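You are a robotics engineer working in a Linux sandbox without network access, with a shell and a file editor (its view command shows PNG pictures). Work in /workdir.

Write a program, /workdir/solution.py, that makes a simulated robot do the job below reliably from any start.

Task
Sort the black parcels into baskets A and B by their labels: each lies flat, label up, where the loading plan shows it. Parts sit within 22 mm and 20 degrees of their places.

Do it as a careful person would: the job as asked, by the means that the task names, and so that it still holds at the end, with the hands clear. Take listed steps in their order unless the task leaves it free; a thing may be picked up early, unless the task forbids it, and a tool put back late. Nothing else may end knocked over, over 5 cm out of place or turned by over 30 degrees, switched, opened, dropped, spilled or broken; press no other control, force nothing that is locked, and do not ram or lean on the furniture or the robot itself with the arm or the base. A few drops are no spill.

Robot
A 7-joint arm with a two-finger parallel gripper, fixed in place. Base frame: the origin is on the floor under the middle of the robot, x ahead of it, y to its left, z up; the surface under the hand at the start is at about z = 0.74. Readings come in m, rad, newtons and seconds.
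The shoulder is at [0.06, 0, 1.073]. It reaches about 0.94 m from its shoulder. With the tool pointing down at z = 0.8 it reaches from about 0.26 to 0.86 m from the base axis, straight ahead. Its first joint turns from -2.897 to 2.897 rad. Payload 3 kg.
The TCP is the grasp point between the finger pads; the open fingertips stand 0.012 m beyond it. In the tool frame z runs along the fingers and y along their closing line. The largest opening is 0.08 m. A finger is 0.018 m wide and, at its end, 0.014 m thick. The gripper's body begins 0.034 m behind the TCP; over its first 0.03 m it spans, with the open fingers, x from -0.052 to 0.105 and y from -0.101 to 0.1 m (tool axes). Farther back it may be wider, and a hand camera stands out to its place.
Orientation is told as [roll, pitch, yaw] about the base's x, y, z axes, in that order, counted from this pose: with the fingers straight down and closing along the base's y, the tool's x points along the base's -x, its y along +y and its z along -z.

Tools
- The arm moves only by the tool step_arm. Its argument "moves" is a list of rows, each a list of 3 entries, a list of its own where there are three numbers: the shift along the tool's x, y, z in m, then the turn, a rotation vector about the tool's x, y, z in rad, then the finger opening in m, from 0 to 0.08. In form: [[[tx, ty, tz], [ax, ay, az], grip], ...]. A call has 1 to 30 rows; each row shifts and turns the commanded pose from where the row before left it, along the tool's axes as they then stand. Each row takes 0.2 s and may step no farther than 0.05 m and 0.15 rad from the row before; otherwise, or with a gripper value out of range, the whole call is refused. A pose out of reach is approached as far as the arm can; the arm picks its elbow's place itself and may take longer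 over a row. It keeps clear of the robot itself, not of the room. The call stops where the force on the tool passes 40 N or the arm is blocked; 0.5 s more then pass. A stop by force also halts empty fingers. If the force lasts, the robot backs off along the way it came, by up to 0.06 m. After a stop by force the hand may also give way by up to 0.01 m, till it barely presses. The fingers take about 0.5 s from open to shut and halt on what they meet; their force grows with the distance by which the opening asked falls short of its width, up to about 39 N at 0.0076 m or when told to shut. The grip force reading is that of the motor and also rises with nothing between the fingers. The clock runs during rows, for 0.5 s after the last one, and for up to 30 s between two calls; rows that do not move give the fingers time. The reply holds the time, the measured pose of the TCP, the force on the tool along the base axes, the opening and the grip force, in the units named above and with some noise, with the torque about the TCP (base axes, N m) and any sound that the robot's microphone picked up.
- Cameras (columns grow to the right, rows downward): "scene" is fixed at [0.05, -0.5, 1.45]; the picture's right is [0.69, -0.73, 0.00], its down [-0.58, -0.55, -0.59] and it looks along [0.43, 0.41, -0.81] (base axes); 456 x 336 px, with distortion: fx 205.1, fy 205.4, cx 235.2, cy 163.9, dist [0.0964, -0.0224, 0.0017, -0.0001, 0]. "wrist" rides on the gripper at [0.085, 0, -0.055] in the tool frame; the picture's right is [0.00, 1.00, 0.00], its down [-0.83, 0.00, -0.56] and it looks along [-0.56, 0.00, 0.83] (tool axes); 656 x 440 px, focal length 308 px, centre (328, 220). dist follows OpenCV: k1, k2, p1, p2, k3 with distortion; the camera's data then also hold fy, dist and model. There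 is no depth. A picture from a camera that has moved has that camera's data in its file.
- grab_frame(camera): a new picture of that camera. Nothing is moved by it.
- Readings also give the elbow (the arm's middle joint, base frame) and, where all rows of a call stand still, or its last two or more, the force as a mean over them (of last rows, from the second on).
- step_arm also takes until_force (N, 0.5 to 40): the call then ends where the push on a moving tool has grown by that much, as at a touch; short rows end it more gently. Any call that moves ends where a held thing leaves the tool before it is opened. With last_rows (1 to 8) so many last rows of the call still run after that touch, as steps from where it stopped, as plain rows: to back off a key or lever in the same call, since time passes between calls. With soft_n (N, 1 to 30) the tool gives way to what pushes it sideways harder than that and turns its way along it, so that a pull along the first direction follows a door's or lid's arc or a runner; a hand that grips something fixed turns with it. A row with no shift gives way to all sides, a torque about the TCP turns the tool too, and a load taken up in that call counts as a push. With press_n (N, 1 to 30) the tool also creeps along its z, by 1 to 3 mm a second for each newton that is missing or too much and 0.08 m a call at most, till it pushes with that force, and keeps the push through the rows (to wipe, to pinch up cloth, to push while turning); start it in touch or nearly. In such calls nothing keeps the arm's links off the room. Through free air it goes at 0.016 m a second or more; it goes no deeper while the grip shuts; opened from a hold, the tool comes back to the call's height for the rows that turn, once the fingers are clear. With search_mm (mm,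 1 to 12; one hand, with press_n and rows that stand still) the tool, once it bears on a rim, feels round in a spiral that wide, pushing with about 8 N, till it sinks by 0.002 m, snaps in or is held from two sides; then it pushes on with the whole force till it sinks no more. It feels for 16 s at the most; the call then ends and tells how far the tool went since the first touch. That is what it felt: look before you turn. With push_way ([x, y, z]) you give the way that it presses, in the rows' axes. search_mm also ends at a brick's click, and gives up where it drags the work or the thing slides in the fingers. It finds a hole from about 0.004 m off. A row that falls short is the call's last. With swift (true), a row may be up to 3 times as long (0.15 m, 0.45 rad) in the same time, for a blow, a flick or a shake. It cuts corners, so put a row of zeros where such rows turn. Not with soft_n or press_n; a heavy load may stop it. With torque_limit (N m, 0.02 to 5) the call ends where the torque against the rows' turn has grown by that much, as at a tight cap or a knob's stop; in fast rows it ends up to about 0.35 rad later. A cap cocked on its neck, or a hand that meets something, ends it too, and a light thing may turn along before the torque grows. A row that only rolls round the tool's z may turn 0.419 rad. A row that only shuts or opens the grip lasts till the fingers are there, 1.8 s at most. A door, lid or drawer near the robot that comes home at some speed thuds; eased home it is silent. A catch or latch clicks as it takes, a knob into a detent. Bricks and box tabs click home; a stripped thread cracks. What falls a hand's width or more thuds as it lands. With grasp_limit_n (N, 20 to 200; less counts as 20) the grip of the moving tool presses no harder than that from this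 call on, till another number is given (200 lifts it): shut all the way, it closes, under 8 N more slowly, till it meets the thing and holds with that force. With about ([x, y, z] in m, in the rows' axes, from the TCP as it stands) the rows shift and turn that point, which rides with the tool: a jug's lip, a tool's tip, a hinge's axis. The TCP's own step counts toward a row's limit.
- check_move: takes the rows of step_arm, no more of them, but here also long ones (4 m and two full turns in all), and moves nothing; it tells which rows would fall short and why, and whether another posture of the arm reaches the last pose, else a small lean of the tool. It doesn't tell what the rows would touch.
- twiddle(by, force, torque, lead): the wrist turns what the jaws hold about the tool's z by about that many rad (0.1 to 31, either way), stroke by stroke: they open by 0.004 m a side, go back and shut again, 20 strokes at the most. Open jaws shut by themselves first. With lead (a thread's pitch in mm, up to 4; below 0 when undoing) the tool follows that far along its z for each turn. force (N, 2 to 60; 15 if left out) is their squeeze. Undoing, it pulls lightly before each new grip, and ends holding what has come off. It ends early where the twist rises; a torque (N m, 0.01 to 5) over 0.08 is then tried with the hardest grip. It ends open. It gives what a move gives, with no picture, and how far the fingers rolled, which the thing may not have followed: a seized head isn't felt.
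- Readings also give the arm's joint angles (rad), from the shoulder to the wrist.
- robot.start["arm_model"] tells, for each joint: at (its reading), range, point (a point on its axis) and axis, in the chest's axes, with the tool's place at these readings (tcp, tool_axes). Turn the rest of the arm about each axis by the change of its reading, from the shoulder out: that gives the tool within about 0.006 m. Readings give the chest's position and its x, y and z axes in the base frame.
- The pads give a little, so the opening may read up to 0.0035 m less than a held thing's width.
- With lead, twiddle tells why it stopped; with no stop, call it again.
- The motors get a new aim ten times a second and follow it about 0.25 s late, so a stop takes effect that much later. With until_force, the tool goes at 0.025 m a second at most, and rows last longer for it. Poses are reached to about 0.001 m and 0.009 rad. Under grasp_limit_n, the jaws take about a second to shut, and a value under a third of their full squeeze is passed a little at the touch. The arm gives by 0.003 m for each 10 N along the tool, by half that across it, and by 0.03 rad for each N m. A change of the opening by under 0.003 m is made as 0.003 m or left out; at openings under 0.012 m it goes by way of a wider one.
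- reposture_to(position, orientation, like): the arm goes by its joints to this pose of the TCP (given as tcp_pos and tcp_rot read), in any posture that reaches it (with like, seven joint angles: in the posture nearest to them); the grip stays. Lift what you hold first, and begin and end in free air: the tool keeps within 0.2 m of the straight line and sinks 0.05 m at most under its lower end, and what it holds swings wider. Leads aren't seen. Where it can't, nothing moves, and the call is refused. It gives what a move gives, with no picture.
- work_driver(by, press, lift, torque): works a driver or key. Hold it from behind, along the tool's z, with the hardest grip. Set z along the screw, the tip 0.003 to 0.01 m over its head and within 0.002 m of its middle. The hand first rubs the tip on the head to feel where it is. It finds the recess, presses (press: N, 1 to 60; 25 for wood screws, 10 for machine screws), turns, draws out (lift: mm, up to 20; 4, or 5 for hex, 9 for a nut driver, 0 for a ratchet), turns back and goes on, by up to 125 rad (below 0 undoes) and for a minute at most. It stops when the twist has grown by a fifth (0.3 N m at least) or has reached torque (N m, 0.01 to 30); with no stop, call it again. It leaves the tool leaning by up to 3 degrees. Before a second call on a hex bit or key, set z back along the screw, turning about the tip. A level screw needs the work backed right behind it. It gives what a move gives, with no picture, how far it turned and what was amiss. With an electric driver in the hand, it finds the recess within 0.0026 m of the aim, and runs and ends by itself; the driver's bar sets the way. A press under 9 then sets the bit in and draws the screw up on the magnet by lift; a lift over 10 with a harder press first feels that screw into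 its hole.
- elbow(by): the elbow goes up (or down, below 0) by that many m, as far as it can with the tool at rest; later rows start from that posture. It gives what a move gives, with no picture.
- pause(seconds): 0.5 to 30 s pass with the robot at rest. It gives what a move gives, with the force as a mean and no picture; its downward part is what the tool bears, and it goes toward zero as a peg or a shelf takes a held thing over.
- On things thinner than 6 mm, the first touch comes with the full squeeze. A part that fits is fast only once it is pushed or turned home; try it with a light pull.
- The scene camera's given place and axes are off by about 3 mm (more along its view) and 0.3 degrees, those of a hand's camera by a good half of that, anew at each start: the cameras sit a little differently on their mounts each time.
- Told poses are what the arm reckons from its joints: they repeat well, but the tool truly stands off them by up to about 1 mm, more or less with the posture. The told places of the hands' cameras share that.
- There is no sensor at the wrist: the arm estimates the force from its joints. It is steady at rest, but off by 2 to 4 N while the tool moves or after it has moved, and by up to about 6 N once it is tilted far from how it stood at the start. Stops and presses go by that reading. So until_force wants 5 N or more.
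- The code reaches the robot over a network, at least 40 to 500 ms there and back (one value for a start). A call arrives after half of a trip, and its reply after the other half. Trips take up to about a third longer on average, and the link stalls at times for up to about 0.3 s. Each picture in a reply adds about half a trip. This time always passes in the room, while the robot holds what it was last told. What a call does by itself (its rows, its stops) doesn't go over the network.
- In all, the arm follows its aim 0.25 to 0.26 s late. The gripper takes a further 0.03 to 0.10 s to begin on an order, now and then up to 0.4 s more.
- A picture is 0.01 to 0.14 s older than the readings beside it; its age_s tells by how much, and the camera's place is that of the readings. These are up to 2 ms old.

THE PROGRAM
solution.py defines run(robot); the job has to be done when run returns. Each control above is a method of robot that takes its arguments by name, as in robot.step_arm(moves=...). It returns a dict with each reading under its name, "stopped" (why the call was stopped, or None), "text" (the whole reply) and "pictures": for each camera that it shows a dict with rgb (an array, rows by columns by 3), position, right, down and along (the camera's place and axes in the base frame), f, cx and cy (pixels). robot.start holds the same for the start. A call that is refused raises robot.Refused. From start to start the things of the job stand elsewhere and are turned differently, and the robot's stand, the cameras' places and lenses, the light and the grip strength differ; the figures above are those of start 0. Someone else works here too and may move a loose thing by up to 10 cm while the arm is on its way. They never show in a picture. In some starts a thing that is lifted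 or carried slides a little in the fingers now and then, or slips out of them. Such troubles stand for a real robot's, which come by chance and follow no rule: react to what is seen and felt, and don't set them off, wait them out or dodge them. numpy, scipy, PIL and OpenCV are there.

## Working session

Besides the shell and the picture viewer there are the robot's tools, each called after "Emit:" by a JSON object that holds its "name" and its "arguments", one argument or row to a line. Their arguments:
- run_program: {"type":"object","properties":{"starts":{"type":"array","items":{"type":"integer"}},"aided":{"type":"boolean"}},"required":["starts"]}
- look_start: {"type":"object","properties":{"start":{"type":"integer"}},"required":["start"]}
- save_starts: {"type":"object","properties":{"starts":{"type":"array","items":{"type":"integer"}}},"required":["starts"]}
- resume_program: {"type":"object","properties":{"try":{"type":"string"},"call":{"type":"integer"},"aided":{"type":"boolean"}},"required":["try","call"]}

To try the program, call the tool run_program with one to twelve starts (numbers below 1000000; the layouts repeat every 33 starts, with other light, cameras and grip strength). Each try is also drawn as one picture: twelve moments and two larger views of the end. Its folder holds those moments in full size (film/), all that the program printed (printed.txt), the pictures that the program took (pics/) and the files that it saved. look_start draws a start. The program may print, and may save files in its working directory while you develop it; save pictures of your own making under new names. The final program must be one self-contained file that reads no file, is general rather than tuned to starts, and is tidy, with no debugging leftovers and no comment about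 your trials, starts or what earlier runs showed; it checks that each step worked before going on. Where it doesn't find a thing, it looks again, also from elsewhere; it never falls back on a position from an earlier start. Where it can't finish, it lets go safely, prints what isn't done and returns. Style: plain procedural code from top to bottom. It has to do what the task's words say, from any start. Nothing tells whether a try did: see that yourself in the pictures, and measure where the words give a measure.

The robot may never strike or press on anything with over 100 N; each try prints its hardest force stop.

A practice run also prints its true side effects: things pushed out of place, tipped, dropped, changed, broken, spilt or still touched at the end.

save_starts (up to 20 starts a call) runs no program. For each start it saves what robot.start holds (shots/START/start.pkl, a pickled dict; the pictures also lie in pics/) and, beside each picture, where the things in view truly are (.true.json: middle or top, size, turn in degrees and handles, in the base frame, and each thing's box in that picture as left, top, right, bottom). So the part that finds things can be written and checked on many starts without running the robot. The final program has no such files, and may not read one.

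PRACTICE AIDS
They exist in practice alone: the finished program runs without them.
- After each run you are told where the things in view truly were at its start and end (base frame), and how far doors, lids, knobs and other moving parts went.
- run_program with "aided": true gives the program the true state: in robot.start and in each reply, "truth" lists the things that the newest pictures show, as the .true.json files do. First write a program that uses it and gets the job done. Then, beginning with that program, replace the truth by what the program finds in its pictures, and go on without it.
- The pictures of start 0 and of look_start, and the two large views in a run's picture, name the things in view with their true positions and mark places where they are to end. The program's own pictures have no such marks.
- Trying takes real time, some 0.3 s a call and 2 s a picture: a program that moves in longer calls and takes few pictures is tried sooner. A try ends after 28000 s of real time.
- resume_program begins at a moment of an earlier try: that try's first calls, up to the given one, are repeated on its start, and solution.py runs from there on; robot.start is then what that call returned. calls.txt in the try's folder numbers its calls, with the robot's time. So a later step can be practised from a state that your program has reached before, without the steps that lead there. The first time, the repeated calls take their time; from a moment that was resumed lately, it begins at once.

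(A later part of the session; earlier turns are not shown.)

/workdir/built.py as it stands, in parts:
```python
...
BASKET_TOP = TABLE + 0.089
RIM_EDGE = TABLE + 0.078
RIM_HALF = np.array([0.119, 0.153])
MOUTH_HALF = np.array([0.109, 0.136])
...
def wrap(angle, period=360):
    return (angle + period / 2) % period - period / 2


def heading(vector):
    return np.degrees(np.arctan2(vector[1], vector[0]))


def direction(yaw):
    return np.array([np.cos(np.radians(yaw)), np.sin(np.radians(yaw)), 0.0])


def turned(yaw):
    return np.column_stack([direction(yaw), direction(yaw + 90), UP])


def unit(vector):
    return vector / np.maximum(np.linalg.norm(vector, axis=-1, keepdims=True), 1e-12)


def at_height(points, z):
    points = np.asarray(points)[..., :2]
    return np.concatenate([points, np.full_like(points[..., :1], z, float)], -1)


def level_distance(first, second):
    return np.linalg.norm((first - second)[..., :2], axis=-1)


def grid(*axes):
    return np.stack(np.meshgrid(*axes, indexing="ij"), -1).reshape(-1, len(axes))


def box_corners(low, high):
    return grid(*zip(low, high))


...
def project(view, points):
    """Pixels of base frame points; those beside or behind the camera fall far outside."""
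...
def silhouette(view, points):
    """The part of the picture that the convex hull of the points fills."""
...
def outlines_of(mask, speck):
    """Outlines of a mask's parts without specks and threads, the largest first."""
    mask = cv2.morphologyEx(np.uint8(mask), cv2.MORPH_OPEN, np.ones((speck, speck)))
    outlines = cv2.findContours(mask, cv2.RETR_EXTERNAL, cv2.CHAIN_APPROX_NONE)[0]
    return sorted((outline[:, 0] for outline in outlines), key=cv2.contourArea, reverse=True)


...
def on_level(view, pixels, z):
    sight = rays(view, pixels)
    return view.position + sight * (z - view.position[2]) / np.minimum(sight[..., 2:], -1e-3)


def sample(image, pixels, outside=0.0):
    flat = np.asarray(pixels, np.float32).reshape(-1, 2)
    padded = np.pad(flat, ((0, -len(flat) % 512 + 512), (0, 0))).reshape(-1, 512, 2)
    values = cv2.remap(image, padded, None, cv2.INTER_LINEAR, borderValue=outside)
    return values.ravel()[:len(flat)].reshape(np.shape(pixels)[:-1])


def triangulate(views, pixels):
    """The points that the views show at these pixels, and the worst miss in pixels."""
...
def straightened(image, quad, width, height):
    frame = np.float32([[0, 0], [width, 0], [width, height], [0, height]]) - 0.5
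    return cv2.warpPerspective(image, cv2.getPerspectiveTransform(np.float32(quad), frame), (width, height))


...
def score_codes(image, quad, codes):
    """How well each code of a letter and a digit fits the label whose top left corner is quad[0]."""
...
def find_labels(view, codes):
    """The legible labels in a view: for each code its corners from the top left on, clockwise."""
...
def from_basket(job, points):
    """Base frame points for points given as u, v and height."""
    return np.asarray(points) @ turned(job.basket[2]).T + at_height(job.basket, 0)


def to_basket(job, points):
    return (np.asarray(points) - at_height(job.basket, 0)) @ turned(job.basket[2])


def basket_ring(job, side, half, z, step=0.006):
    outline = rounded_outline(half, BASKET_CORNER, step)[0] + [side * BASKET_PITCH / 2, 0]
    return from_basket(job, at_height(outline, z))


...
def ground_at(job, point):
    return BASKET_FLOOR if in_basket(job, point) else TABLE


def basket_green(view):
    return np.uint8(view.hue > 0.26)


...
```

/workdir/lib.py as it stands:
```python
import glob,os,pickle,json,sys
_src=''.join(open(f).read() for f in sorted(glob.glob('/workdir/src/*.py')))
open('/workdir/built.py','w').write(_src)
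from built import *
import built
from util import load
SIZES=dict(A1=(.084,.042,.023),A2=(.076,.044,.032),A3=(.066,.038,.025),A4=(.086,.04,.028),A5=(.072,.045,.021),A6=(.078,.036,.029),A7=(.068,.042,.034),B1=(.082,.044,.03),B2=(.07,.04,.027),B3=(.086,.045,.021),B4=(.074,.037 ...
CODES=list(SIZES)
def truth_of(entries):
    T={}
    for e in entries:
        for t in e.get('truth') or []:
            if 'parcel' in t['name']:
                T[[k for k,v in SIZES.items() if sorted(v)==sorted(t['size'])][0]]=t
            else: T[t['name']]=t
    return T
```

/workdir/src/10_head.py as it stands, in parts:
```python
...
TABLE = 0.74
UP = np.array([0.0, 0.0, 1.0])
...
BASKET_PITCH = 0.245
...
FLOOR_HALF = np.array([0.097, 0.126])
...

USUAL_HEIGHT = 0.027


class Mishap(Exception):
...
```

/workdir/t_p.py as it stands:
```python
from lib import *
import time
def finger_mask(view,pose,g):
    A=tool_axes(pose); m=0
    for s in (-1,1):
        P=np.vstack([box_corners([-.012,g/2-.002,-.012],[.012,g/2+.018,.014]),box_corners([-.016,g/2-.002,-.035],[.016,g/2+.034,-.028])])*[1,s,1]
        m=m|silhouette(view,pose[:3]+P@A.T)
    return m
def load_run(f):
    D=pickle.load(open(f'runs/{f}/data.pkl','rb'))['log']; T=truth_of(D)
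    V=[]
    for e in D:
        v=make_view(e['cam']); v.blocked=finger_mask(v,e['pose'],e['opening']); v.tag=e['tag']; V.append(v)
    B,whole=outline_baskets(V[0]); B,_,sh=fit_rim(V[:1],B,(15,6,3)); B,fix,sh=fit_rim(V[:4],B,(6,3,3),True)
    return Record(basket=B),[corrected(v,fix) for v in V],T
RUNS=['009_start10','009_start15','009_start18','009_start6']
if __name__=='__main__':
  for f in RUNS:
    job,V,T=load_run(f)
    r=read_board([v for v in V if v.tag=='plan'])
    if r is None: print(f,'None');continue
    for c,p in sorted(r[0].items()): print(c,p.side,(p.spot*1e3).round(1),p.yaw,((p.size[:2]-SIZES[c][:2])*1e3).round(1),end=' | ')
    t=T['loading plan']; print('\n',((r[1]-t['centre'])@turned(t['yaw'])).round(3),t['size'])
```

View /workdir/v/a.png

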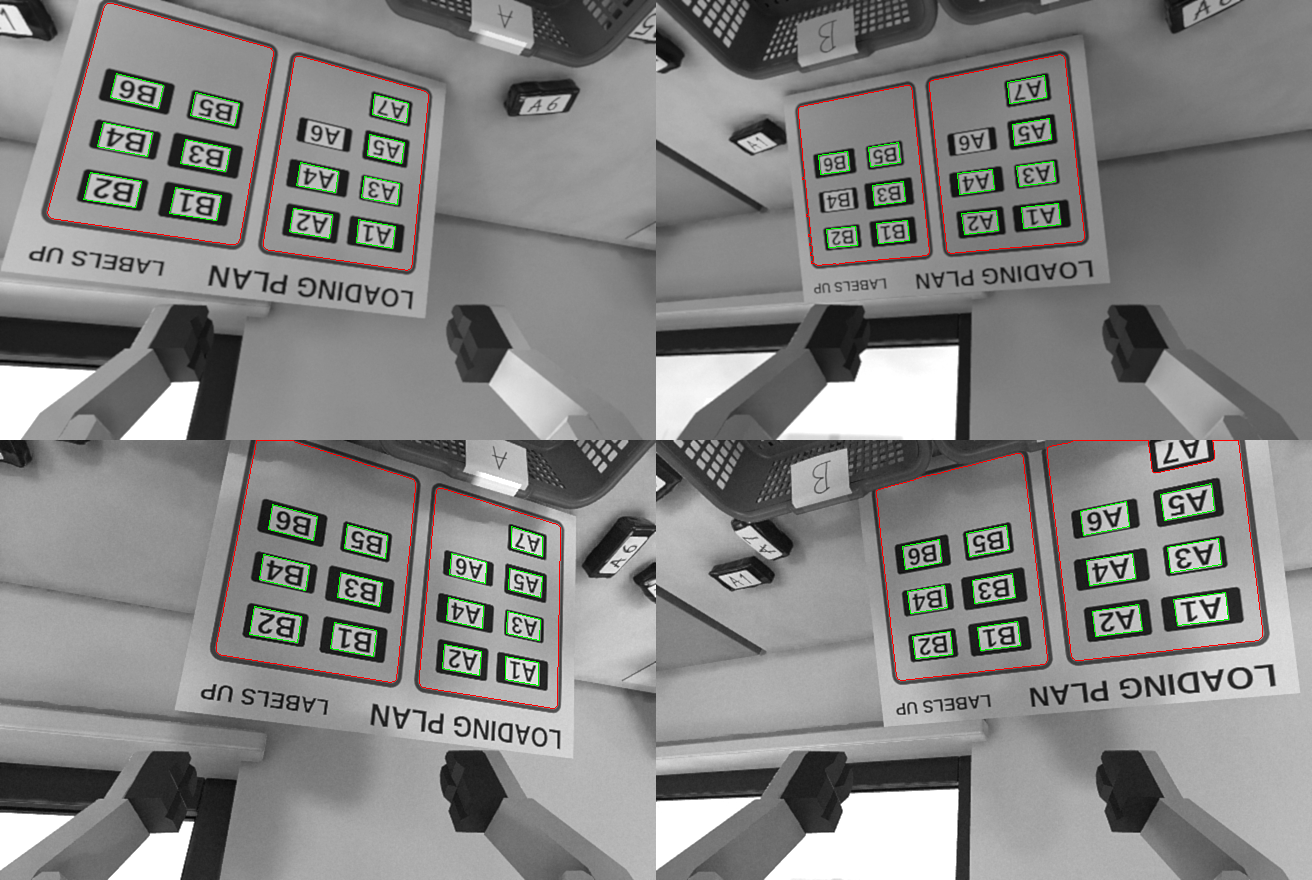

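```bash
cd /workdir && cat > src/55_plan.py <<'E'

# ---------------------------------------------------------------- the plan

def label_axes(corners):
    """A label's reading direction, its upward direction and its normal as columns, and its size."""
    along = (corners[1] + corners[2] - corners[0] - corners[3]) / 2
    across = (corners[0] + corners[1] - corners[2] - corners[3]) / 2
    normal = unit(np.cross(along, across))
    axes = np.column_stack([unit(along), np.cross(normal, unit(along)), normal])
    return axes, np.linalg.norm([along, across], axis=1)


def pale_green(view):
    return np.uint8((view.hue > 0.07) & (view.hue < 0.21) & (view.bright > 0.6 * np.median(view.bright)))


def locate_board(views):
    """A point of the plan amid its cells and the axes of its board, from two views, or None."""
    labels = []
    for view in views:
        view.hidden = np.ones_like(view.hidden)
        for outline in outlines_of(pale_green(view), 3)[:2]:
            cv2.fillConvexPoly(view.hidden, cv2.convexHull(outline), 0)
        view.hidden |= view.blocked
        labels.append(find_labels(view, ALL_CODES))
    cells = [triangulate(views, [labels[0][code], labels[1][code]]) for code in labels[0] if code in labels[1]]
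    points = np.array([corners for corners, miss in cells if miss < 3]).reshape(-1, 3)
    if len(points) < 16:
        return None
    normal = np.linalg.svd(points - points.mean(0))[2][2]
    normal *= np.sign(normal[2])
    right = unit(np.cross(UP, normal))
    return points.mean(0), np.column_stack([right, np.cross(normal, right), normal])


def read_cell(grey, outline):
    """The code in one cell of the straightened plan, or None."""
    inner = cv2.erode(cv2.fillConvexPoly(np.zeros(grey.shape, np.uint8), outline, 1), np.ones((5, 5))) > 0
    papers = outlines_of(inner & (grey > 0.7 * np.percentile(grey[inner], 90)), 1)
    x, y, width, height = cv2.boundingRect(papers[0])
    scores = score_codes(grey, np.array([[0, 0], [1, 0], [1, 1], [0, 1]]) * [width, height] + [x, y], ALL_CODES)
    second, best = np.sort(scores)[-2:]
    return ALL_CODES[scores.argmax()] if best > max(0.75, second + 0.02) else None


def read_board(view, origin, axes):
    """The places that the plan shows, by code, and the board's corners. None unless the view shows it whole."""
    dot, canvas = 0.0007, np.array([1000, 700])
    frame = np.array([[-1, 1], [1, 1], [1, -1], [-1, -1]]) * canvas * dot / 2
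    quad = project(view, origin + frame @ axes[:, :2].T)
    grey, green, pale, shown = (straightened(image, quad, *canvas)
                                for image in (view.grey, view.green, pale_green(view), 1 - view.blocked))
    panels = sorted((np.array(cv2.boundingRect(outline)) for outline in outlines_of(pale, 5)[:2]), key=lambda r: r[0])
    if len(panels) < 2 or np.abs(panels[0][1:] - panels[1][1:]).max() * dot > 0.008:
        return None
    scale = BASKET_PITCH / (panels[1][0] - panels[0][0])
    places = {}
    for side, (x, y, width, height) in zip((-1, 1), panels):
        panel = np.s_[y:y + height, x:x + width]
        if shown[panel].mean() < 0.97 or abs(height / width / (FLOOR_HALF[1] / FLOOR_HALF[0]) - 1) > 0.1:
            return None
        for outline in outlines_of(green[panel] < 0.5 * np.median(green[panel]), 15):
            middle, size, _ = cv2.minAreaRect(outline)
            spot = (np.array(middle) + 0.5 - [width / 2, height / 2]) * [scale, -scale]
            if min(size) * scale > 0.025 and (np.abs(spot) < FLOOR_HALF - 0.01).all():
                size = np.sort(size)[::-1] * np.sqrt(cv2.contourArea(outline) / np.prod(size)) * scale
                places[read_cell(grey[panel], outline) or len(places)] = Record(
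                    side=side, spot=spot, size=np.r_[size + 0.001, USUAL_HEIGHT], label=None, sightings=[], parallax=0)
    if not places or not set(places) <= set(ALL_CODES):
        return None
    left, top = (panels[0][:2] - canvas / 2) * [dot, -dot] + [-0.02, 0.06]
    right = (panels[1][0] + panels[1][2] - canvas[0] / 2) * dot + 0.02
    return places, origin + box_corners([left, (TABLE - origin[2]) / axes[2, 1]], [right, top]) @ axes[:, :2].T

E
python3 - <<'E'
p='/workdir/src/10_head.py'
s=open(p).read()
s=s.replace("USUAL_HEIGHT = 0.027\n","USUAL_HEIGHT = 0.027\nALL_CODES = [letter + digit for letter in \"AB\" for digit in \"123456789\"]\n")
open(p,'w').write(s)
p='/workdir/t_p.py'
s=open(p).read()
s=s[:s.index("    r=read_board")]+'''    PV=[v for v in V if v.tag=='plan']; b=locate_board(PV)
    for v in PV:
      r=read_board(v,*b)
      if r is None: print(f,'None');continue
      print(f,len(r[0]),end=': ')
      for c,p in sorted(r[0].items()): print(c,p.side,(p.spot*1e3).round(),((p.size[:2]-SIZES[c][:2])*1e3).round(1),end=' | ')
      t=T['loading plan']; print('\\n',((r[1]-t['centre'])@turned(t['yaw'])).round(3).ravel())
'''
open(p,'w').write(s)
E
python3 t_p.py
```

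```text
009_start10 13: A1 -1 [-47.  97.] [ 0.2 -0.7] | A2 -1 [47. 97.] [-0.7 -0.3] | A3 -1 [-47.  33.] [-1.  -1.2] | A4 -1 [47. 32.] [-0.9 -0.8] | A5 -1 [-47. -32.] [-1.9 -0.5] | A6 -1 [ 47. -33.] [-0.7 -0.7] | A7 -1 [-47. -97.] [-1.4 -1. ] | B1 1 [-47.  97.] [-0.1  0.1] | B2 1 [48. 97.] [-0.2 -0.3] | B3 1 [-47.  32.] [-0.7  0.3] | B4 1 [48. 32.] [-0.7 -0.7] | B5 1 [-47. -32.] [ 0.1 -0.6] | B6 1 [ 48. -32.] [ 0.2 -0.7] | 
 [-0.208 -0.099 -0.133 -0.208  0.058  0.138  0.207 -0.099 -0.133  0.207
  0.058  0.138]
009_start10 13: A1 -1 [-48.  97.] [-0.2 -0.9] | A2 -1 [47. 97.] [-0.2 -0.9] | A3 -1 [-48.  32.] [-0.5 -0.9] | A4 -1 [47. 32.] [-1.4 -0.6] | A5 -1 [-48. -32.] [-1.2 -0.9] | A6 -1 [ 47. -33.] [-0.4 -1.5] | A7 -1 [-48. -97.] [-0.7 -1.4] | B1 1 [-48.  97.] [-0.9 -0.4] | B2 1 [47. 97.] [-1.  -1.2] | B3 1 [-47.  32.] [-0.2 -0.3] | B4 1 [47. 32.] [-1.4 -1.1] | B5 1 [-48. -32.] [-1.3 -1.2] | B6 1 [ 47. -33.] [-1.1 -0.9] | 
 [-0.208 -0.099 -0.133 -0.208  0.057  0.137  0.208 -0.099 -0.133  0.208
  0.057  0.137]
009_start15 13: A1 -1 [-48.  97.] [-0.6 -1.5] | A2 -1 [47. 97.] [-1.6 -0.3] | A3 -1 [-48.  32.] [-1.8 -1.1] | A4 -1 [48. 32.] [-0.9 -1.3] | A5 -1 [-47. -32.] [-1.3 -1.9] | A6 -1 [ 48. -32.] [-1.3 -1.5] | A7 -1 [-47. -97.] [-1.9 -2.5] | B1 1 [-47.  96.] [-0.9 -0.8] | B2 1 [48. 96.] [-1.5 -0.6] | B3 1 [-47.  32.] [-0.6 -1. ] | B4 1 [48. 31.] [-1.1 -0.9] | B5 1 [-47. -33.] [-1.3 -2.1] | B6 1 [ 48. -32.] [-0.5 -1. ] | 
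 [-0.208 -0.097 -0.133 -0.207  0.059  0.138  0.206 -0.099 -0.133  0.207
  0.057  0.138]
009_start15 None
009_start18 13: A1 -1 [-47.  97.] [-1.6 -1.6] | A2 -1 [47. 97.] [-0.9 -2.1] | A3 -1 [-47.  32.] [-3.6 -1.7] | A4 -1 [47. 32.] [-1.9 -1.3] | A5 -1 [-47. -32.] [-2.4 -2. ] | A6 -1 [ 48. -32.] [-1.8 -1.7] | A7 -1 [-47. -96.] [-2.1 -2.6] | B1 1 [-47.  96.] [-1.4 -1.1] | B2 1 [47. 96.] [-0.5 -1.3] | B3 1 [-47.  32.] [-1.  -1.3] | B4 1 [47. 32.] [-1.2 -1. ] | B5 1 [-47. -33.] [-1.  -1.6] | B6 1 [ 47. -32.] [-1.8 -1.3] | 
 [-0.208 -0.097 -0.133 -0.207  0.059  0.138  0.206 -0.102 -0.133  0.208
  0.054  0.138]
009_start18 13: A1 -1 [-47.  97.] [-1.2 -2.3] | A2 -1 [47. 97.] [-1.3 -1. ] | A3 -1 [-47.  32.] [-2.6 -1.9] | A4 -1 [47. 32.] [-2.7 -1.7] | A5 -1 [-47. -33.] [-2.4 -2. ] | A6 -1 [ 47. -32.] [-2.2 -2.3] | A7 -1 [-47. -97.] [-2.6 -2.1] | B1 1 [-50.  96.] [-1.2 -1.8] | B2 1 [44. 97.] [-2.3 -2.2] | B3 1 [-50.  32.] [-1.6 -1.9] | B4 1 [44. 31.] [-2.9 -1.8] | B5 1 [-50. -33.] [-2.6 -1.5] | B6 1 [ 44. -32.] [-2.5 -2.5] | 
 [-0.208 -0.097 -0.133 -0.207  0.06   0.139  0.212 -0.102 -0.133  0.213
  0.055  0.139]
009_start6 13: A1 -1 [-48.  97.] [ 0.3 -0.6] | A2 -1 [47. 97.] [-0.7 -0.3] | A3 -1 [-48.  33.] [-1.2 -1.3] | A4 -1 [47. 32.] [ 0.1 -1.2] | A5 -1 [-48. -32.] [-1.9 -0.5] | A6 -1 [ 47. -33.] [-0.9 -0.8] | A7 -1 [-48. -97.] [-1.2 -1.7] | B1 1 [-47.  97.] [ 0.4 -0.1] | B2 1 [48. 97.] [ 0.6 -0.3] | B3 1 [-47.  33.] [ 0.3 -0.5] | B4 1 [48. 32.] [-0.1 -0.8] | B5 1 [-47. -32.] [ 0.1 -1.5] | B6 1 [ 47. -32.] [ 0.2 -0.7] | 
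 [-0.207 -0.101 -0.133 -0.209  0.056  0.139  0.207 -0.097 -0.133  0.206
  0.06   0.139]
009_start6 13: A1 -1 [-47.  97.] [-0.4 -1.4] | A2 -1 [47. 96.] [-0.2 -0.9] | A3 -1 [-48.  32.] [-0.5 -1.7] | A4 -1 [47. 32.] [-0.3 -1.3] | A5 -1 [-48. -33.] [-1.8 -1.3] | A6 -1 [ 47. -33.] [-1.1 -0.9] | A7 -1 [-48. -97.] [-1.9 -1.7] | B1 1 [-48.  97.] [-1.2 -0.5] | B2 1 [47. 96.] [-1.7 -1.5] | B3 1 [-48.  32.] [-0.7 -1. ] | B4 1 [47. 32.] [-1.4 -1.1] | B5 1 [-48. -32.] [-0.9 -2.4] | B6 1 [ 47. -32.] [-1.6 -1.2] | 
 [-0.207 -0.101 -0.133 -0.209  0.055  0.138  0.208 -0.097 -0.133  0.206
  0.06   0.138]
```

```bash
cd /workdir && sed -i 's/size + 0.001, USUAL/size + 0.002, USUAL/; s/max() \* dot > 0.008/max() * dot > 0.005/' src/55_plan.py && cat > t_dark.py <<'E'
from t_p import *
for f in RUNS:
    job,V,T=load_run(f)
    v=V[1]; ring=from_basket(job,[[u,w,TABLE] for u in (-.35,-.3,.3,.35) for w in np.arange(-.12,.13,.02)]); print(f,'table',np.median(sample(v.bright,project(v,ring))).round(),'green',np.median(v.bright[basket_green(v)>0]).round())
    for c in ('A3','B4'):
        t=T[c]
        for v in V:
            if v.tag!='side': continue
            R=turned(t['yaw']); h=np.array(SIZES[c])/2
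            m=silhouette(v,t['centre']+box_corners(-h+.002,h-.002)@R.T); o=silhouette(v,t['centre']+box_corners(-h-.005,h+.005)@R.T)-silhouette(v,t['centre']+box_corners(-h-.002,h+.002)@R.T)
            if m.sum()>300 and not (m&v.blocked).any(): print('  ',c,'in',np.percentile(v.bright[m>0],[10,50,90,98]).round(),'hue',np.percentile(v.hue[m>0],[50,98]).round(2),'around',np.percentile(v.bright[o>0],[2,10,50]).round(),'view',np.median(v.bright[v.hue<.07]).round())
E
python3 t_dark.py; ls runs/005_start2/pics | grep png | tr '\n' ' '
```

```text
009_start10 table 128.0 green 79.0
   A3 in [39. 44. 71. 97.] hue [-0.01  0.02] around [ 92. 112. 132.] view 139.0
   A3 in [ 45.  51.  78. 105.] hue [-0.01  0.02] around [ 92. 115. 142.] view 144.0
   A3 in [36. 41. 53. 83.] hue [-0.01  0.02] around [106. 110. 121.] view 129.0
   A3 in [39. 45. 57. 81.] hue [-0.01  0.02] around [103. 108. 130.] view 141.0
   B4 in [ 41.  56. 105. 123.] hue [-0.01  0.02] around [ 89.  95. 108.] view 117.0
   B4 in [29. 34. 51. 82.] hue [-0.01  0.04] around [ 81.  85. 105.] view 109.0
009_start15 table 104.0 green 64.0
   A3 in [36. 43. 64. 86.] hue [-0.    0.03] around [ 84.  90. 120.] view 146.0
   A3 in [33. 39. 55. 79.] hue [0.   0.04] around [ 86.  94. 112.] view 133.0
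   B4 in [ 41.  67. 113. 140.] hue [-0.01  0.01] around [ 85.  90. 114.] view 121.0
   B4 in [40. 52. 74. 96.] hue [-0.    0.02] around [ 91.  96. 130.] view 129.0
   B4 in [32. 39. 56. 82.] hue [-0.02  0.01] around [ 83.  87. 114.] view 124.0
   B4 in [32. 38. 58. 86.] hue [-0.02  0.01] around [ 92.  98. 134.] view 129.0
009_start18 table 115.0 green 73.0
   A3 in [ 34.  40.  69. 109.] hue [0.01 0.04] around [ 90. 100. 123.] view 145.0
   A3 in [ 34.  41.  69. 114.] hue [0.01 0.03] around [ 83.  95. 118.] view 135.0
   A3 in [31. 36. 56. 81.] hue [0.01 0.05] around [ 96. 101. 113.] view 132.0
   B4 in [ 38.  51.  97. 115.] hue [-0.02  0.01] around [73. 76. 94.] view 112.0
   B4 in [30. 35. 54. 73.] hue [-0.02  0.01] around [70. 72. 85.] view 103.0
009_start6 table 111.0 green 71.0
   A3 in [29. 34. 51. 67.] hue [-0.01  0.03] around [77. 80. 91.] view 117.0
   A3 in [33. 39. 58. 77.] hue [-0.01  0.03] around [ 83.  90. 101.] view 117.0
   A3 in [33. 38. 49. 63.] hue [-0.01  0.03] around [66. 71. 81.] view 101.0
   A3 in [30. 39. 47. 51.] hue [0.01 0.04] around [61. 65. 76.] view 97.0
   B4 in [ 35.  53. 103. 120.] hue [-0.02  0.03] around [ 75.  81. 114.] view 116.0
   B4 in [ 35.  42.  77. 107.] hue [-0.02  0.01] around [ 75.  79. 106.] view 120.0
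000_scene.png 000_wrist.png 002_scene.png 004_scene.png 006_scene.png 008_scene.png 010_scene.png 012_scene.png 014_wrist.png 018_wrist.png 023_wrist.png 025_wrist.png 029_wrist.png 031_wrist.png 034_wrist.png 039_scene.png 041_wrist.png 046_wrist.png 048_wrist.png 056_wrist.png 062_wrist.png 
```

```bash
cd /workdir && cat > src/60_parcels.py <<'E'

# ---------------------------------------------------------------- seeing parcels
# A parcel's axes are its length, its width and the way its label faces. Its code is
# None until the label has been read.

def corners_of(parcel, margin=0.0):
    return parcel.centre + box_corners(-parcel.size / 2 - margin, parcel.size / 2 + margin) @ parcel.axes.T


def half_height(parcel):
    return np.abs(parcel.axes[2]) @ parcel.size / 2


def label_up(parcel):
    return parcel.axes[2, 2] > 0.7


def lies_on_ground(job, parcel):
    foot = parcel.centre[2] - half_height(parcel)
    return np.abs(parcel.axes[2]).max() > 0.999 and abs(foot - ground_at(job, parcel.centre)) < 0.002


def forget(job, parcels):
    job.parcels = [parcel for parcel in job.parcels if not any(parcel is other for other in parcels)]


def hide_fixtures(job, view):
    view.hidden = view.blocked | silhouette(view, job.board)
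    walls, mouths = np.zeros_like(view.hidden), np.zeros_like(view.hidden)
    for side in (-1, 1):
        rings = [basket_ring(job, side, RIM_HALF + 0.003, z) for z in (RIM_EDGE - 0.005, BASKET_TOP)]
        walls |= silhouette(view, np.vstack([*rings, basket_ring(job, side, FLOOR_HALF + 0.005, TABLE)]))
        mouths |= silhouette(view, basket_ring(job, side, MOUTH_HALF, BASKET_TOP))
    view.hidden |= walls & ~mouths


def fit_label(view, quad, size, centre, axes):
    """The centre and axes of a label of known size, from one view and a first guess."""
    outline = np.array([[-1, 1], [1, 1], [1, -1], [-1, -1]]) * size / 2
    noise = 0.3 + 0.008 * np.linalg.norm(quad[2] - quad[0])

    def pose_of(change):
        return centre + change[:3], Rotation.from_rotvec(change[3:]).as_matrix() @ axes

    def misses(change):
        middle, frame = pose_of(change)
        return np.r_[(project(view, middle + outline @ frame[:, :2].T) - quad).ravel() / noise, change[3:] / 0.15]

    return pose_of(least_squares(misses, np.zeros(6), x_scale=[0.003] * 3 + [0.1] * 3).x)


def measure_label(job, place, view, quad):
    """Learns a label's size and its parcel's height from the two sightings that differ most."""
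    for earlier, seen in place.sightings:
        corners, miss = triangulate([earlier, view], [seen, quad])
        axes, size = label_axes(corners)
        middle = corners.mean(0)
        parallax = np.linalg.norm(np.cross(unit(earlier.position - middle), unit(view.position - middle)))
        precision = parallax / np.linalg.norm([earlier.position - middle, view.position - middle])
        height = middle[2] + 0.001 - ground_at(job, middle)
        plausible = 0.017 < height < place.size[1] and axes[2, 2] > 0.94
        if miss < 2.5 and parallax > 0.2 and precision > place.precision and plausible:
            place.label, place.precision, place.size[2] = size, precision, height
    place.sightings = [*place.sightings[-3:], (view, quad)]


def note_label(job, view, code, quad):
    place = job.places[code]
    corners = on_level(view, quad, TABLE + place.size[2])
    axes, size = label_axes(corners)
    skew = np.linalg.norm(corners[0] + corners[2] - corners[1] - corners[3])
    if place.label is None and not (skew < 0.004 and np.all((size < place.size[:2]) & (size > place.size[:2] / 2))):
        return
    measure_label(job, place, view, quad)
    place.label = size if place.label is None else place.label
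    middle, axes = fit_label(view, quad, place.label, corners.mean(0), axes)
    top = ground_at(job, middle) + place.size[2] - 0.001
    slack = 0.005 + 0.03 * np.linalg.norm(middle - view.position)
    if axes[2, 2] > 0.96 and middle[2] < top + slack:
        corners = on_level(view, quad, top)
        middle, axes = corners.mean(0), label_axes(corners)[0]
    parcel = Record(code=code, centre=middle - axes[:, 2] * (place.size[2] / 2 - 0.001), axes=axes,
                    size=place.size.copy(), view=view)
    if label_up(parcel):
        forget(job, [other for other in job.parcels
                     if other.code == code or np.linalg.norm(other.centre - parcel.centre) < 0.017])
        job.parcels.append(parcel)


def dark_mask(view):
    return (view.bright < 0.56 * np.median(view.bright[view.hue < 0.07])) & (view.hue < 0.15)


def note_view(job, view):
    """Updates the parcels whose labels show and forgets those whose places are seen to be empty."""
    hide_fixtures(job, view)
    for code, quad in find_labels(view, list(job.places)).items():
        note_label(job, view, code, quad)
    dark = dark_mask(view)
    for parcel in list(job.parcels):
        shown = not sample(view.hidden, project(view, corners_of(parcel)), 1).any()
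        if shown and parcel.view is not view and dark[silhouette(view, corners_of(parcel)) > 0].mean() < 0.1:
            forget(job, [parcel])


COMPASS = np.array([direction(yaw)[:2] for yaw in range(0, 360, 15)])


def dark_patches(job, view, ignored=None):
    """Black patches that no known parcel explains, with how far each reaches in every direction."""
    covered = view.hidden.copy()
    for parcel in job.parcels:
        if parcel is not ignored:
            covered |= silhouette(view, corners_of(parcel, 0.003))
    near_cover = cv2.dilate(covered, np.ones((7, 7)), borderValue=1)
    patches = []
    for outline in outlines_of(cv2.morphologyEx(np.uint8(dark_mask(view) & (covered == 0)), cv2.MORPH_CLOSE,
                                                np.ones((3, 3))), 4):
        ground = on_level(view, cv2.convexHull(outline)[:, 0], TABLE + USUAL_HEIGHT / 2)
        area = cv2.contourArea(np.float32(ground[:, :2]))
        if area > 0.0008:
            reach = outline @ COMPASS.T
            patches.append(Record(view=view, outline=outline, middle=(ground.min(0) + ground.max(0)) / 2, area=area,
                                  reach=reach.max(0) + 0.5, whole=not sample(near_cover, outline, 1).any(),
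                                  free=sample(near_cover, outline[reach.argmax(0)], 1) == 0))
    return patches


def fit_box(job, patches, middle, yaw, extents):
    """The x, y, yaw and extents of an upright box whose outlines are the patches, and the misfit in metres."""
    rounding = 0.003
    ground = ground_at(job, middle)

    def misses(box):
        corners = box_corners(rounding - box[3:] / 2, box[3:] / 2 - rounding) @ turned(box[2]).T
        centre = at_height(box, ground + box[5] / 2)
        found = []
        for patch in patches:
            dot = (centre - patch.view.position) @ patch.view.axes[2] / patch.view.focus[0]
            short = (patch.reach - (project(patch.view, centre + corners) @ COMPASS.T).max(0)) * dot - rounding
            found.append(short * np.where(short > 0, 1, patch.free * (0.7 if patch.whole else 0.3)))
        return np.concatenate([*found, (box[3:] - extents) * 1.5])

    fit = least_squares(misses, np.r_[middle[:2], yaw, extents], x_scale=[1, 1, 2000, 1, 1, 1],
                        loss="soft_l1", f_scale=0.001, max_nfev=25)
    return fit.x, np.sqrt(2 * fit.cost / (len(patches) * len(COMPASS)))


def brightness_of(views, parcel, facing):
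    """How light the middle of one of a parcel's broad faces is in the views that show it."""
    points = parcel.centre + (grid([-0.25, 0, 0.25], [-0.25, 0.25], [facing / 2]) * parcel.size) @ parcel.axes.T
    levels = [sample(view.bright, project(view, points)).mean() / np.median(view.bright) for view in views
              if unit(view.position - parcel.centre) @ parcel.axes[:, 2] * facing > 0.2]
    return np.mean(levels) if levels else 0.6


def unread_codes(job):
    return [code for code in job.places if all(parcel.code != code for parcel in job.parcels)]


def note_dark_parcels(job, views):
    """Adds the parcels that show no label, from their outlines in two or more views."""
    patches = [patch for view in views for patch in dark_patches(job, view) if patch.area < 0.009]
    for seed in sorted(patches, key=lambda patch: (not patch.whole, -patch.area)):
        group = [patch for patch in patches if level_distance(patch.middle, seed.middle) < 0.035]
        known = any(level_distance(parcel.centre, seed.middle) < 0.025 for parcel in job.parcels)
        if known or len({id(patch.view) for patch in group}) < 2 or len(job.parcels) >= len(job.places):
            continue
        size = np.mean([job.places[code].size for code in unread_codes(job)], 0)
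        ground = on_level(seed.view, seed.outline, TABLE + size[2])
        yaw = cv2.minAreaRect(np.float32(ground[:, :2]))[2]
        fits = [(*fit_box(job, group, seed.middle, yaw, size[list(order)]), order) for order in permutations(range(3))]
        box, misfit, order = min(fits, key=lambda fit: fit[1])
        axes = turned(box[2])[:, np.argsort(order)]
        axes[:, 2] *= -1
        axes[:, 1] = np.cross(axes[:, 2], axes[:, 0])
        parcel = Record(code=None, centre=at_height(box, ground_at(job, seed.middle) + box[5] / 2), axes=axes,
                        size=box[3:][np.argsort(order)], view=seed.view)
        shown = [patch.view for patch in group]
        if brightness_of(shown, parcel, -1) > max(brightness_of(shown, parcel, 1), 0.85 * (order[2] == 2)):
            parcel.axes = axes * [1, -1, -1]
        print('blob',box.round(4),round(misfit,4),order,len(group),[round(brightness_of(shown, parcel, k),2) for k in (1,-1)])  # DEV
        if misfit < 0.003 and np.abs(parcel.size - size).max() < 0.015:
            job.parcels.append(parcel)


def refit_dark_parcel(job, view, parcel):
    """Corrects the place and yaw of a parcel by its outline in a view. Tells whether that was found."""
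    patches = [patch for patch in dark_patches(job, view, parcel) if level_distance(patch.middle, parcel.centre) < 0.03]
    if not patches:
        return False
    order = np.argsort(np.abs(parcel.axes[2]))
    yaw = heading(parcel.axes[:, order[0]])
    box, misfit = fit_box(job, patches[:1], parcel.centre, yaw, parcel.size[order])
    print('refit',((box[:2]-parcel.centre[:2])*1e3).round(1),round(box[2]-yaw,1),((box[3:]-parcel.size[order])*1e3).round(1),round(misfit,4))  # DEV
    if misfit < 0.003:
        parcel.centre, parcel.axes = at_height(box, parcel.centre[2]), turned(box[2] - yaw) @ parcel.axes
    return misfit < 0.003


def note_clutter(job, views):
    """Keeps the hand away from dark things on the table that are too large to be parcels."""
    cells = from_basket(job, grid(np.arange(-0.75, 0.75, 0.015), np.arange(-0.2, 0.45, 0.015), [TABLE + 0.02]))
    dark, light = np.zeros(len(cells)), np.zeros(len(cells))
    for view in views:
        large = [patch.outline for patch in dark_patches(job, view) if patch.area > 0.009]
        mask = np.zeros_like(view.hidden)
        for outline in large:
            cv2.fillConvexPoly(mask, cv2.convexHull(outline), 1)
        pixels = project(view, cells)
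        dark += sample(mask, pixels) > 0
        light += (sample(cv2.dilate(mask, np.ones((9, 9))) | view.hidden, pixels, 1) == 0)
    feet = cells[(dark > 0) & (light == 0)]
    job.clutter = np.vstack([job.clutter, *(at_height(feet, z) for z in np.arange(TABLE, BASKET_TOP, 0.015))])

E
sed -i 's/parallax=0)/precision=0)/' src/55_plan.py
cat > t_q.py <<'E'
from t_p import *
ims=[]
for f in RUNS:
    job,V,T=load_run(f)
    PV=[v for v in V if v.tag=='plan']; b=locate_board(PV); job.places,job.board=read_board(PV[0],*b); job.parcels=[]; job.clutter=np.zeros((0,3))
    S=[v for v in V if v.tag=='side']; t=time.time()
    for v in S: note_view(job,v)
    print(f,time.time()-t); note_dark_parcels(job,S); note_clutter(job,S); print(time.time()-t)
    for p in job.parcels:
        c=p.code or min(CODES,key=lambda c:level_distance(p.centre,np.array(T[c]['centre'])))
        print('  ',p.code,c,((p.centre-T[c]['centre'])*1e3).round(1),round(wrap(heading(p.axes[:,0])-T[c]['yaw'],360 if p.code else 180),1),((p.size-SIZES[c])*1e3).round(1),p.axes[2].round(2),p.code and (job.places[c].label*1e3).round(1),p.code and round(job.places[c].precision,2))
    im=np.full((400,800,3),255,np.uint8); px=lambda P:np.int32(to_basket(job,P)[:,:2]*[500,-500]+[400,250])
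    for q in px(job.clutter): cv2.circle(im,q,2,(0,0,255),-1)
    for p in job.parcels: cv2.polylines(im,[cv2.convexHull(px(corners_of(p)))],True,(0,0,0))
    if 'label feeder' in T:
        t=T['label feeder']; cv2.polylines(im,[cv2.convexHull(px(t['centre']+box_corners(-np.array(t['size'])/2,np.array(t['size'])/2)@turned(t['yaw']).T))],True,(255,0,0))
    for s in(-1,1): cv2.polylines(im,[cv2.convexHull(px(basket_ring(job,s,RIM_HALF,.8)))],True,(0,160,0))
    cv2.polylines(im,[cv2.convexHull(px(job.board))],True,(0,160,160)); ims.append(im)
cv2.imwrite('v/a.png',np.vstack([np.hstack(ims[:2]),np.hstack(ims[2:])]))
E
python3 t_q.py
```

```text
009_start10 1.1847617626190186
blob [ 0.6315  0.2328 22.2284  0.0643  0.0362  0.0223] 0.0008 (0, 1, 2) 4 [0.6, np.float32(0.3)]
blob [2.25000e-02 7.20200e-01 6.86258e+01 6.90000e-02 3.56000e-02 2.64000e-02] 0.002 (0, 1, 2) 2 [0.6, np.float32(0.47)]
1.424422264099121
   B6 B6 [0.4 0.3 0.4] 0.3 [1.2 0.3 0.8] [0. 0. 1.] [54.6 29. ] 0.55
   A5 A5 [ 0.3  1.3 -0.1] 0.3 [-0.9  0.5  0.7] [0. 0. 1.] [52.2 29.5] 0.56
   B3 B3 [0.2 0.9 0.6] -0.3 [0.3 1.3 0.3] [0. 0. 1.] [54.7 29.6] 0.54
   A1 A1 [-0.1  1.4 -0.3] 0.4 [1.2 0.3 0.3] [0. 0. 1.] [54.7 28.4] 0.99
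   A7 A7 [-0.6  1.  -0.9] -0.6 [-0.4  0.  -1.7] [0. 0. 1.] [49.8 27.7] 0.58
   A2 A2 [ 0.8 -0.6 -2.5] -0.3 [ 0.3  0.7 -5. ] [0. 0. 1.] [55.1 30.1] 0
   B2 B2 [-1.3 -0.7 -0.4] -0.1 [0.8 0.7 0.2] [0. 0. 1.] [50.9 27. ] 0.48
   A6 A6 [-0.  -0.2 -0.9] 0.1 [ 0.3  0.3 -0.9] [0. 0. 1.] [55.  24.5] 0.49
   A4 A4 [-0.9  0.4 -1.1] -0.0 [ 0.1  0.2 -2.2] [0. 0. 1.] [54.8 27.2] 0.7
   B5 B5 [-1.5  0.1 -0.7] -0.3 [ 1.1  0.4 -2.3] [0. 0. 1.] [48.2 27.7] 0.92
   B1 B1 [-1.4 -1.3 -0.1] 0.4 [ 0.9  1.1 -0.2] [0. 0. 1.] [54.3 29. ] 0.63
   None A3 [-0.5  2.8 -1.8] -0.8 [-1.7 -1.8 -2.7] [ 0.  0. -1.] None None
   None B4 [-2.5  0.2  0.2] -0.4 [-5.  -1.4  0.4] [ 0.  0. -1.] None None
009_start15 1.138596773147583
blob [ 3.80000e-01 -3.16200e-01  8.38235e+01  3.60000e-02  6.49000e-02
  2.50000e-02] 0.001 (1, 0, 2) 2 [0.6, np.float32(0.29)]
blob [5.24000e-01 4.24100e-01 8.04997e+01 3.45000e-02 7.16000e-02 2.59000e-02] 0.0011 (1, 0, 2) 4 [0.6, np.float32(0.38)]
1.3615634441375732
   A5 A5 [0.4 1.2 0.2] 0.8 [-0.3 -0.9  1.4] [0. 0. 1.] [52.4 29.8] 0.58
   B6 B6 [0.7 0.6 0.7] -0.3 [ 0.5 -0.   1.3] [0. 0. 1.] [54.7 29.3] 0.58
   A1 A1 [-0.3  0.5  0.2] 0.4 [ 0.4 -0.5  1.4] [0. 0. 1.] [54.8 28.7] 0.69
   B3 B3 [0.8 0.4 1.2] 0.1 [0.4 0.  1.3] [0. 0. 1.] [54.8 29.7] 1.15
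   A7 A7 [ 0.8 -0.1 -0.8] -0.3 [-0.9 -1.5 -1.6] [0. 0. 1.] [50.4 28.5] 0.78
   B1 B1 [-1.4  0.  -1.5] 0.0 [ 0.1  0.2 -3. ] [0. 0. 1.] [58.3 29.9] 0
   A2 A2 [ 0.3  0.8 -0.5] 0.4 [-0.6  0.7 -1. ] [0. 0. 1.] [54.6 30. ] 0.52
   B2 B2 [0.3 0.7 0.2] 0.2 [-0.5  0.4  1.4] [0. 0. 1.] [51.1 27. ] 0.55
   B5 B5 [ 1.4 -0.8 -1.5] -0.5 [-0.3 -1.1 -4. ] [0. 0. 1.] [48.8 27.6] 0
   A6 A6 [0.6 0.9 0.1] -1.9 [-0.3 -0.5  1.2] [0. 0. 1.] [55.6 25.7] 0.88
   A4 A4 [ 0.5  0.3 -0.5] -0.5 [ 0.1 -0.3 -1. ] [0. 0. 1.] [54.8 27. ] 0
   None A3 [ 2.   0.8 -0.5] -0.2 [-1.1 -2.  -0. ] [ 0. -0. -1.] None None
   None B4 [ 1.   1.1 -0.1] -0.5 [-2.4 -2.5 -0.1] [ 0. -0. -1.] None None
009_start18 1.0500595569610596
blob [2.30000e-03 6.54300e-01 6.97724e+01 3.86000e-02 6.91000e-02 2.64000e-02] 0.0021 (1, 0, 2) 2 [np.float32(1.45), 0.6]
blob [4.92600e-01 2.61300e-01 5.74524e+01 6.46000e-02 3.62000e-02 2.35000e-02] 0.0009 (0, 1, 2) 3 [0.6, np.float32(0.25)]
blob [-7.55000e-02  7.39400e-01  4.09481e+01  7.06000e-02  3.53000e-02
  2.66000e-02] 0.0016 (0, 1, 2) 2 [0.6, np.float32(0.47)]
1.364804744720459
   A5 A5 [-0.5  1.1  2.5] -0.2 [-1.4 -1.   6. ] [0. 0. 1.] [52.1 29.7] 0
   B6 B6 [-1.  -0.4  0. ] -0.3 [-0.8 -0.3  0.1] [0. 0. 1.] [55.6 29.6] 0.52
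   B3 B3 [-0.4 -0.7  0.3] 0.1 [ 0.  -0.3 -0.3] [0. 0. 1.] [55.5 30.3] 0.49
   A7 A7 [-0.1 -0.5 -1.1] -0.3 [-1.1 -1.6 -2.1] [0. 0. 1.] [50.1 29.2] 1.17
   A1 A1 [-0.3 -0.9 -0.5] -0.5 [-0.6 -0.6  0. ] [0. 0. 1.] [55.4 29.3] 0.61
   B1 B1 [-0.4 -0.3 -1.5] 0.2 [-0.4 -0.1 -3. ] [0. 0. 1.] [55.4 30.6] 0
   B2 B2 [-0.7 -0.7 -0.5] -0.7 [ 0.5 -0.3  0. ] [0. 0. 1.] [51.3 27.2] 0
   A6 A6 [-0.5 -1.1 -0. ] -0.5 [-0.8 -0.7  1. ] [0. 0. 1.] [54.8 25. ] 0.63
   A4 A4 [ 0.4 -0.3 -0.5] -0.3 [-0.9 -0.3 -1. ] [0. 0. 1.] [54.4 27.4] 0
   B5 B5 [-0.2 -4.2 -2. ] -5.9 [ 0.  -0.6 -0. ] [ 0.23 -0.21  0.95] [49.9 31.4] 1.03
   None A2 [-1.7  0.3 -2.8] -3.2 [-6.9 -5.4 -5.6] [0. 0. 1.] None None
   None A3 [-1.4  0.3 -1.3] 0.5 [-1.4 -1.8 -1.5] [ 0.  0. -1.] None None
   None B4 [-1.5  0.4  0.3] -1.1 [-3.4 -1.7  0.6] [ 0.  0. -1.] None None
009_start6 1.11971116065979
blob [7.835000e-01 2.249000e-01 2.303542e+02 2.037000e-01 2.280000e-02
 1.315000e-01] 0.0055 (0, 2, 1) 2 [np.float32(1.02), 0.6]
blob [5.467000e-01 8.411000e-01 4.962658e+02 1.396000e-01 3.690000e-02
 2.160000e-02] 0.0036 (0, 1, 2) 2 [0.6, np.float32(0.61)]
blob [5.46700e-01 8.41100e-01 4.62652e+01 3.69000e-02 1.39600e-01 2.16000e-02] 0.0036 (1, 0, 2) 2 [0.6, np.float32(0.61)]
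blob [-0.0843  0.7498 10.9263  0.0705  0.0347  0.0265] 0.0016 (0, 1, 2) 2 [0.6, np.float32(0.51)]
blob [5.2470e-01 2.1080e-01 3.9516e+01 6.3200e-02 3.5500e-02 2.5700e-02] 0.001 (0, 1, 2) 2 [0.6, np.float32(0.3)]
1.7186906337738037
   A5 A5 [-2.8 -0.1  2.5] -0.4 [-0.9  0.5  6. ] [0. 0. 1.] [51.4 29.1] 0
   B6 B6 [ 0.  -0.7  1.2] 0.7 [1.2 0.3 2.3] [0. 0. 1.] [54.6 29.1] 0.58
   A1 A1 [-2.1 -1.5  1.5] -0.8 [1.3 0.4 4. ] [0. 0. 1.] [53.7 28.1] 0
   A7 A7 [-0.4 -0.2 -0.7] -0.3 [-0.2 -0.7 -1.4] [0. 0. 1.] [49.6 28.7] 0.96
   B3 B3 [-0.4  0.3  0.9] -0.3 [1.3 0.5 0.8] [0. 0. 1.] [54.7 29.7] 1.12
   B1 B1 [-2.6  3.2 -1.5] 0.2 [ 1.4  0.9 -3. ] [0. 0. 1.] [60.4 29.9] 0
   A2 A2 [ 0.4 -0.  -2.5] 0.1 [ 0.3  0.7 -5. ] [0. 0. 1.] [55.8 30.3] 0
   B2 B2 [-1.8 -0.5 -1.6] 2.3 [ 1.6  0.7 -2.3] [0. 0. 1.] [52.  30.2] 0.53
   B5 B5 [-0.7  0.  -0.5] -0.1 [ 1.1 -0.5 -2. ] [0. 0. 1.] [48.2 27.7] 1.13
   A6 A6 [-0.7  0.4 -0.5] 0.0 [0.1 0.2 0. ] [0. 0. 1.] [54.8 24. ] 0.66
   A4 A4 [-0.5  1.4 -1.7] 0.2 [ 1.1 -0.2 -3.4] [0. 0. 1.] [54.8 32. ] 1.05
   None B4 [-1.3  0.8  0.3] -1.1 [-3.5 -2.3  0.5] [ 0.  0. -1.] None None
   None A3 [-0.3  0.8 -0.1] -0.5 [-2.8 -2.5  0.7] [ 0.  0. -1.] None None
```

View /workdir/v/a.png

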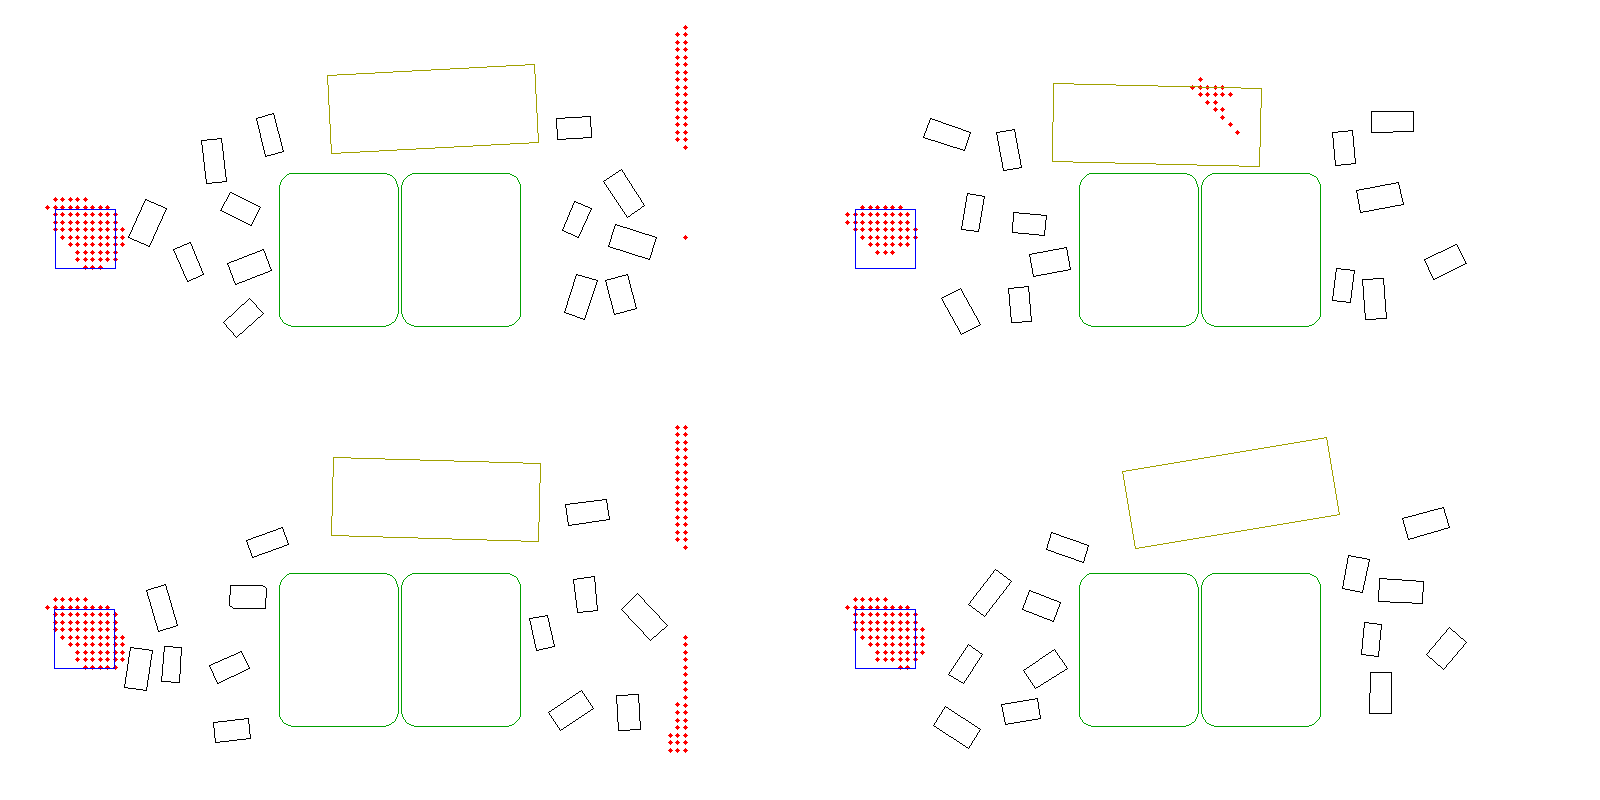

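```bash
cd /workdir && cat > t_r.py <<'E'
from t_p import *
tiles=[]
for f,cs in (('009_start18',['A2','B5']),('009_start6',['A4','B2','B1']),('009_start15',['A6'])):
    job,V,T=load_run(f)
    PV=[v for v in V if v.tag=='plan']; b=locate_board(PV); job.places,job.board=read_board(PV[0],*b)
    for v in V:
        if v.tag!='side': continue
        hide_fixtures(job,v); L=find_labels(v,CODES)
        for c in cs:
            p=project(v,np.array(T[c]['centre'])+[0,0,.014])
            if not (0<p[0]<656 and 0<p[1]<440): continue
            M=np.float32([[2.5,0,125-2.5*p[0]],[0,2.5,125-2.5*p[1]]])
            im=cv2.cvtColor(np.uint8(np.clip(cv2.warpAffine(v.grey,M,(250,250),flags=cv2.INTER_CUBIC)*1.3,0,255)),8); im[cv2.warpAffine(v.hidden,M,(250,250))>0,0]=200
            if c in L: cv2.polylines(im,[np.int32((L[c]@M[:,:2].T+M[:,2])*8)],True,(0,255,0),1,16,3)
            cv2.putText(im,f[-7:]+c,(3,14),0,.5,(0,255,255)); tiles.append(im)
while len(tiles)%7: tiles.append(tiles[0]*0)
job,V,T=load_run('009_start15')
row=[]
for v in [v for v in V if v.tag=='side'][4:7]:
    im=cv2.cvtColor(np.uint8(np.clip(v.grey*1.3,0,255)),8); im[dark_mask(v),2]=150; row.append(cv2.resize(im,(583,391)))
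row=np.hstack(row); row=np.pad(row,((0,0),(0,1750-row.shape[1]),(0,0)))
cv2.imwrite('v/a.png',np.vstack([np.hstack(tiles[i:i+7]) for i in range(0,len(tiles),7)]+[row]))
E
python3 t_r.py
```

```text
(no output)
```

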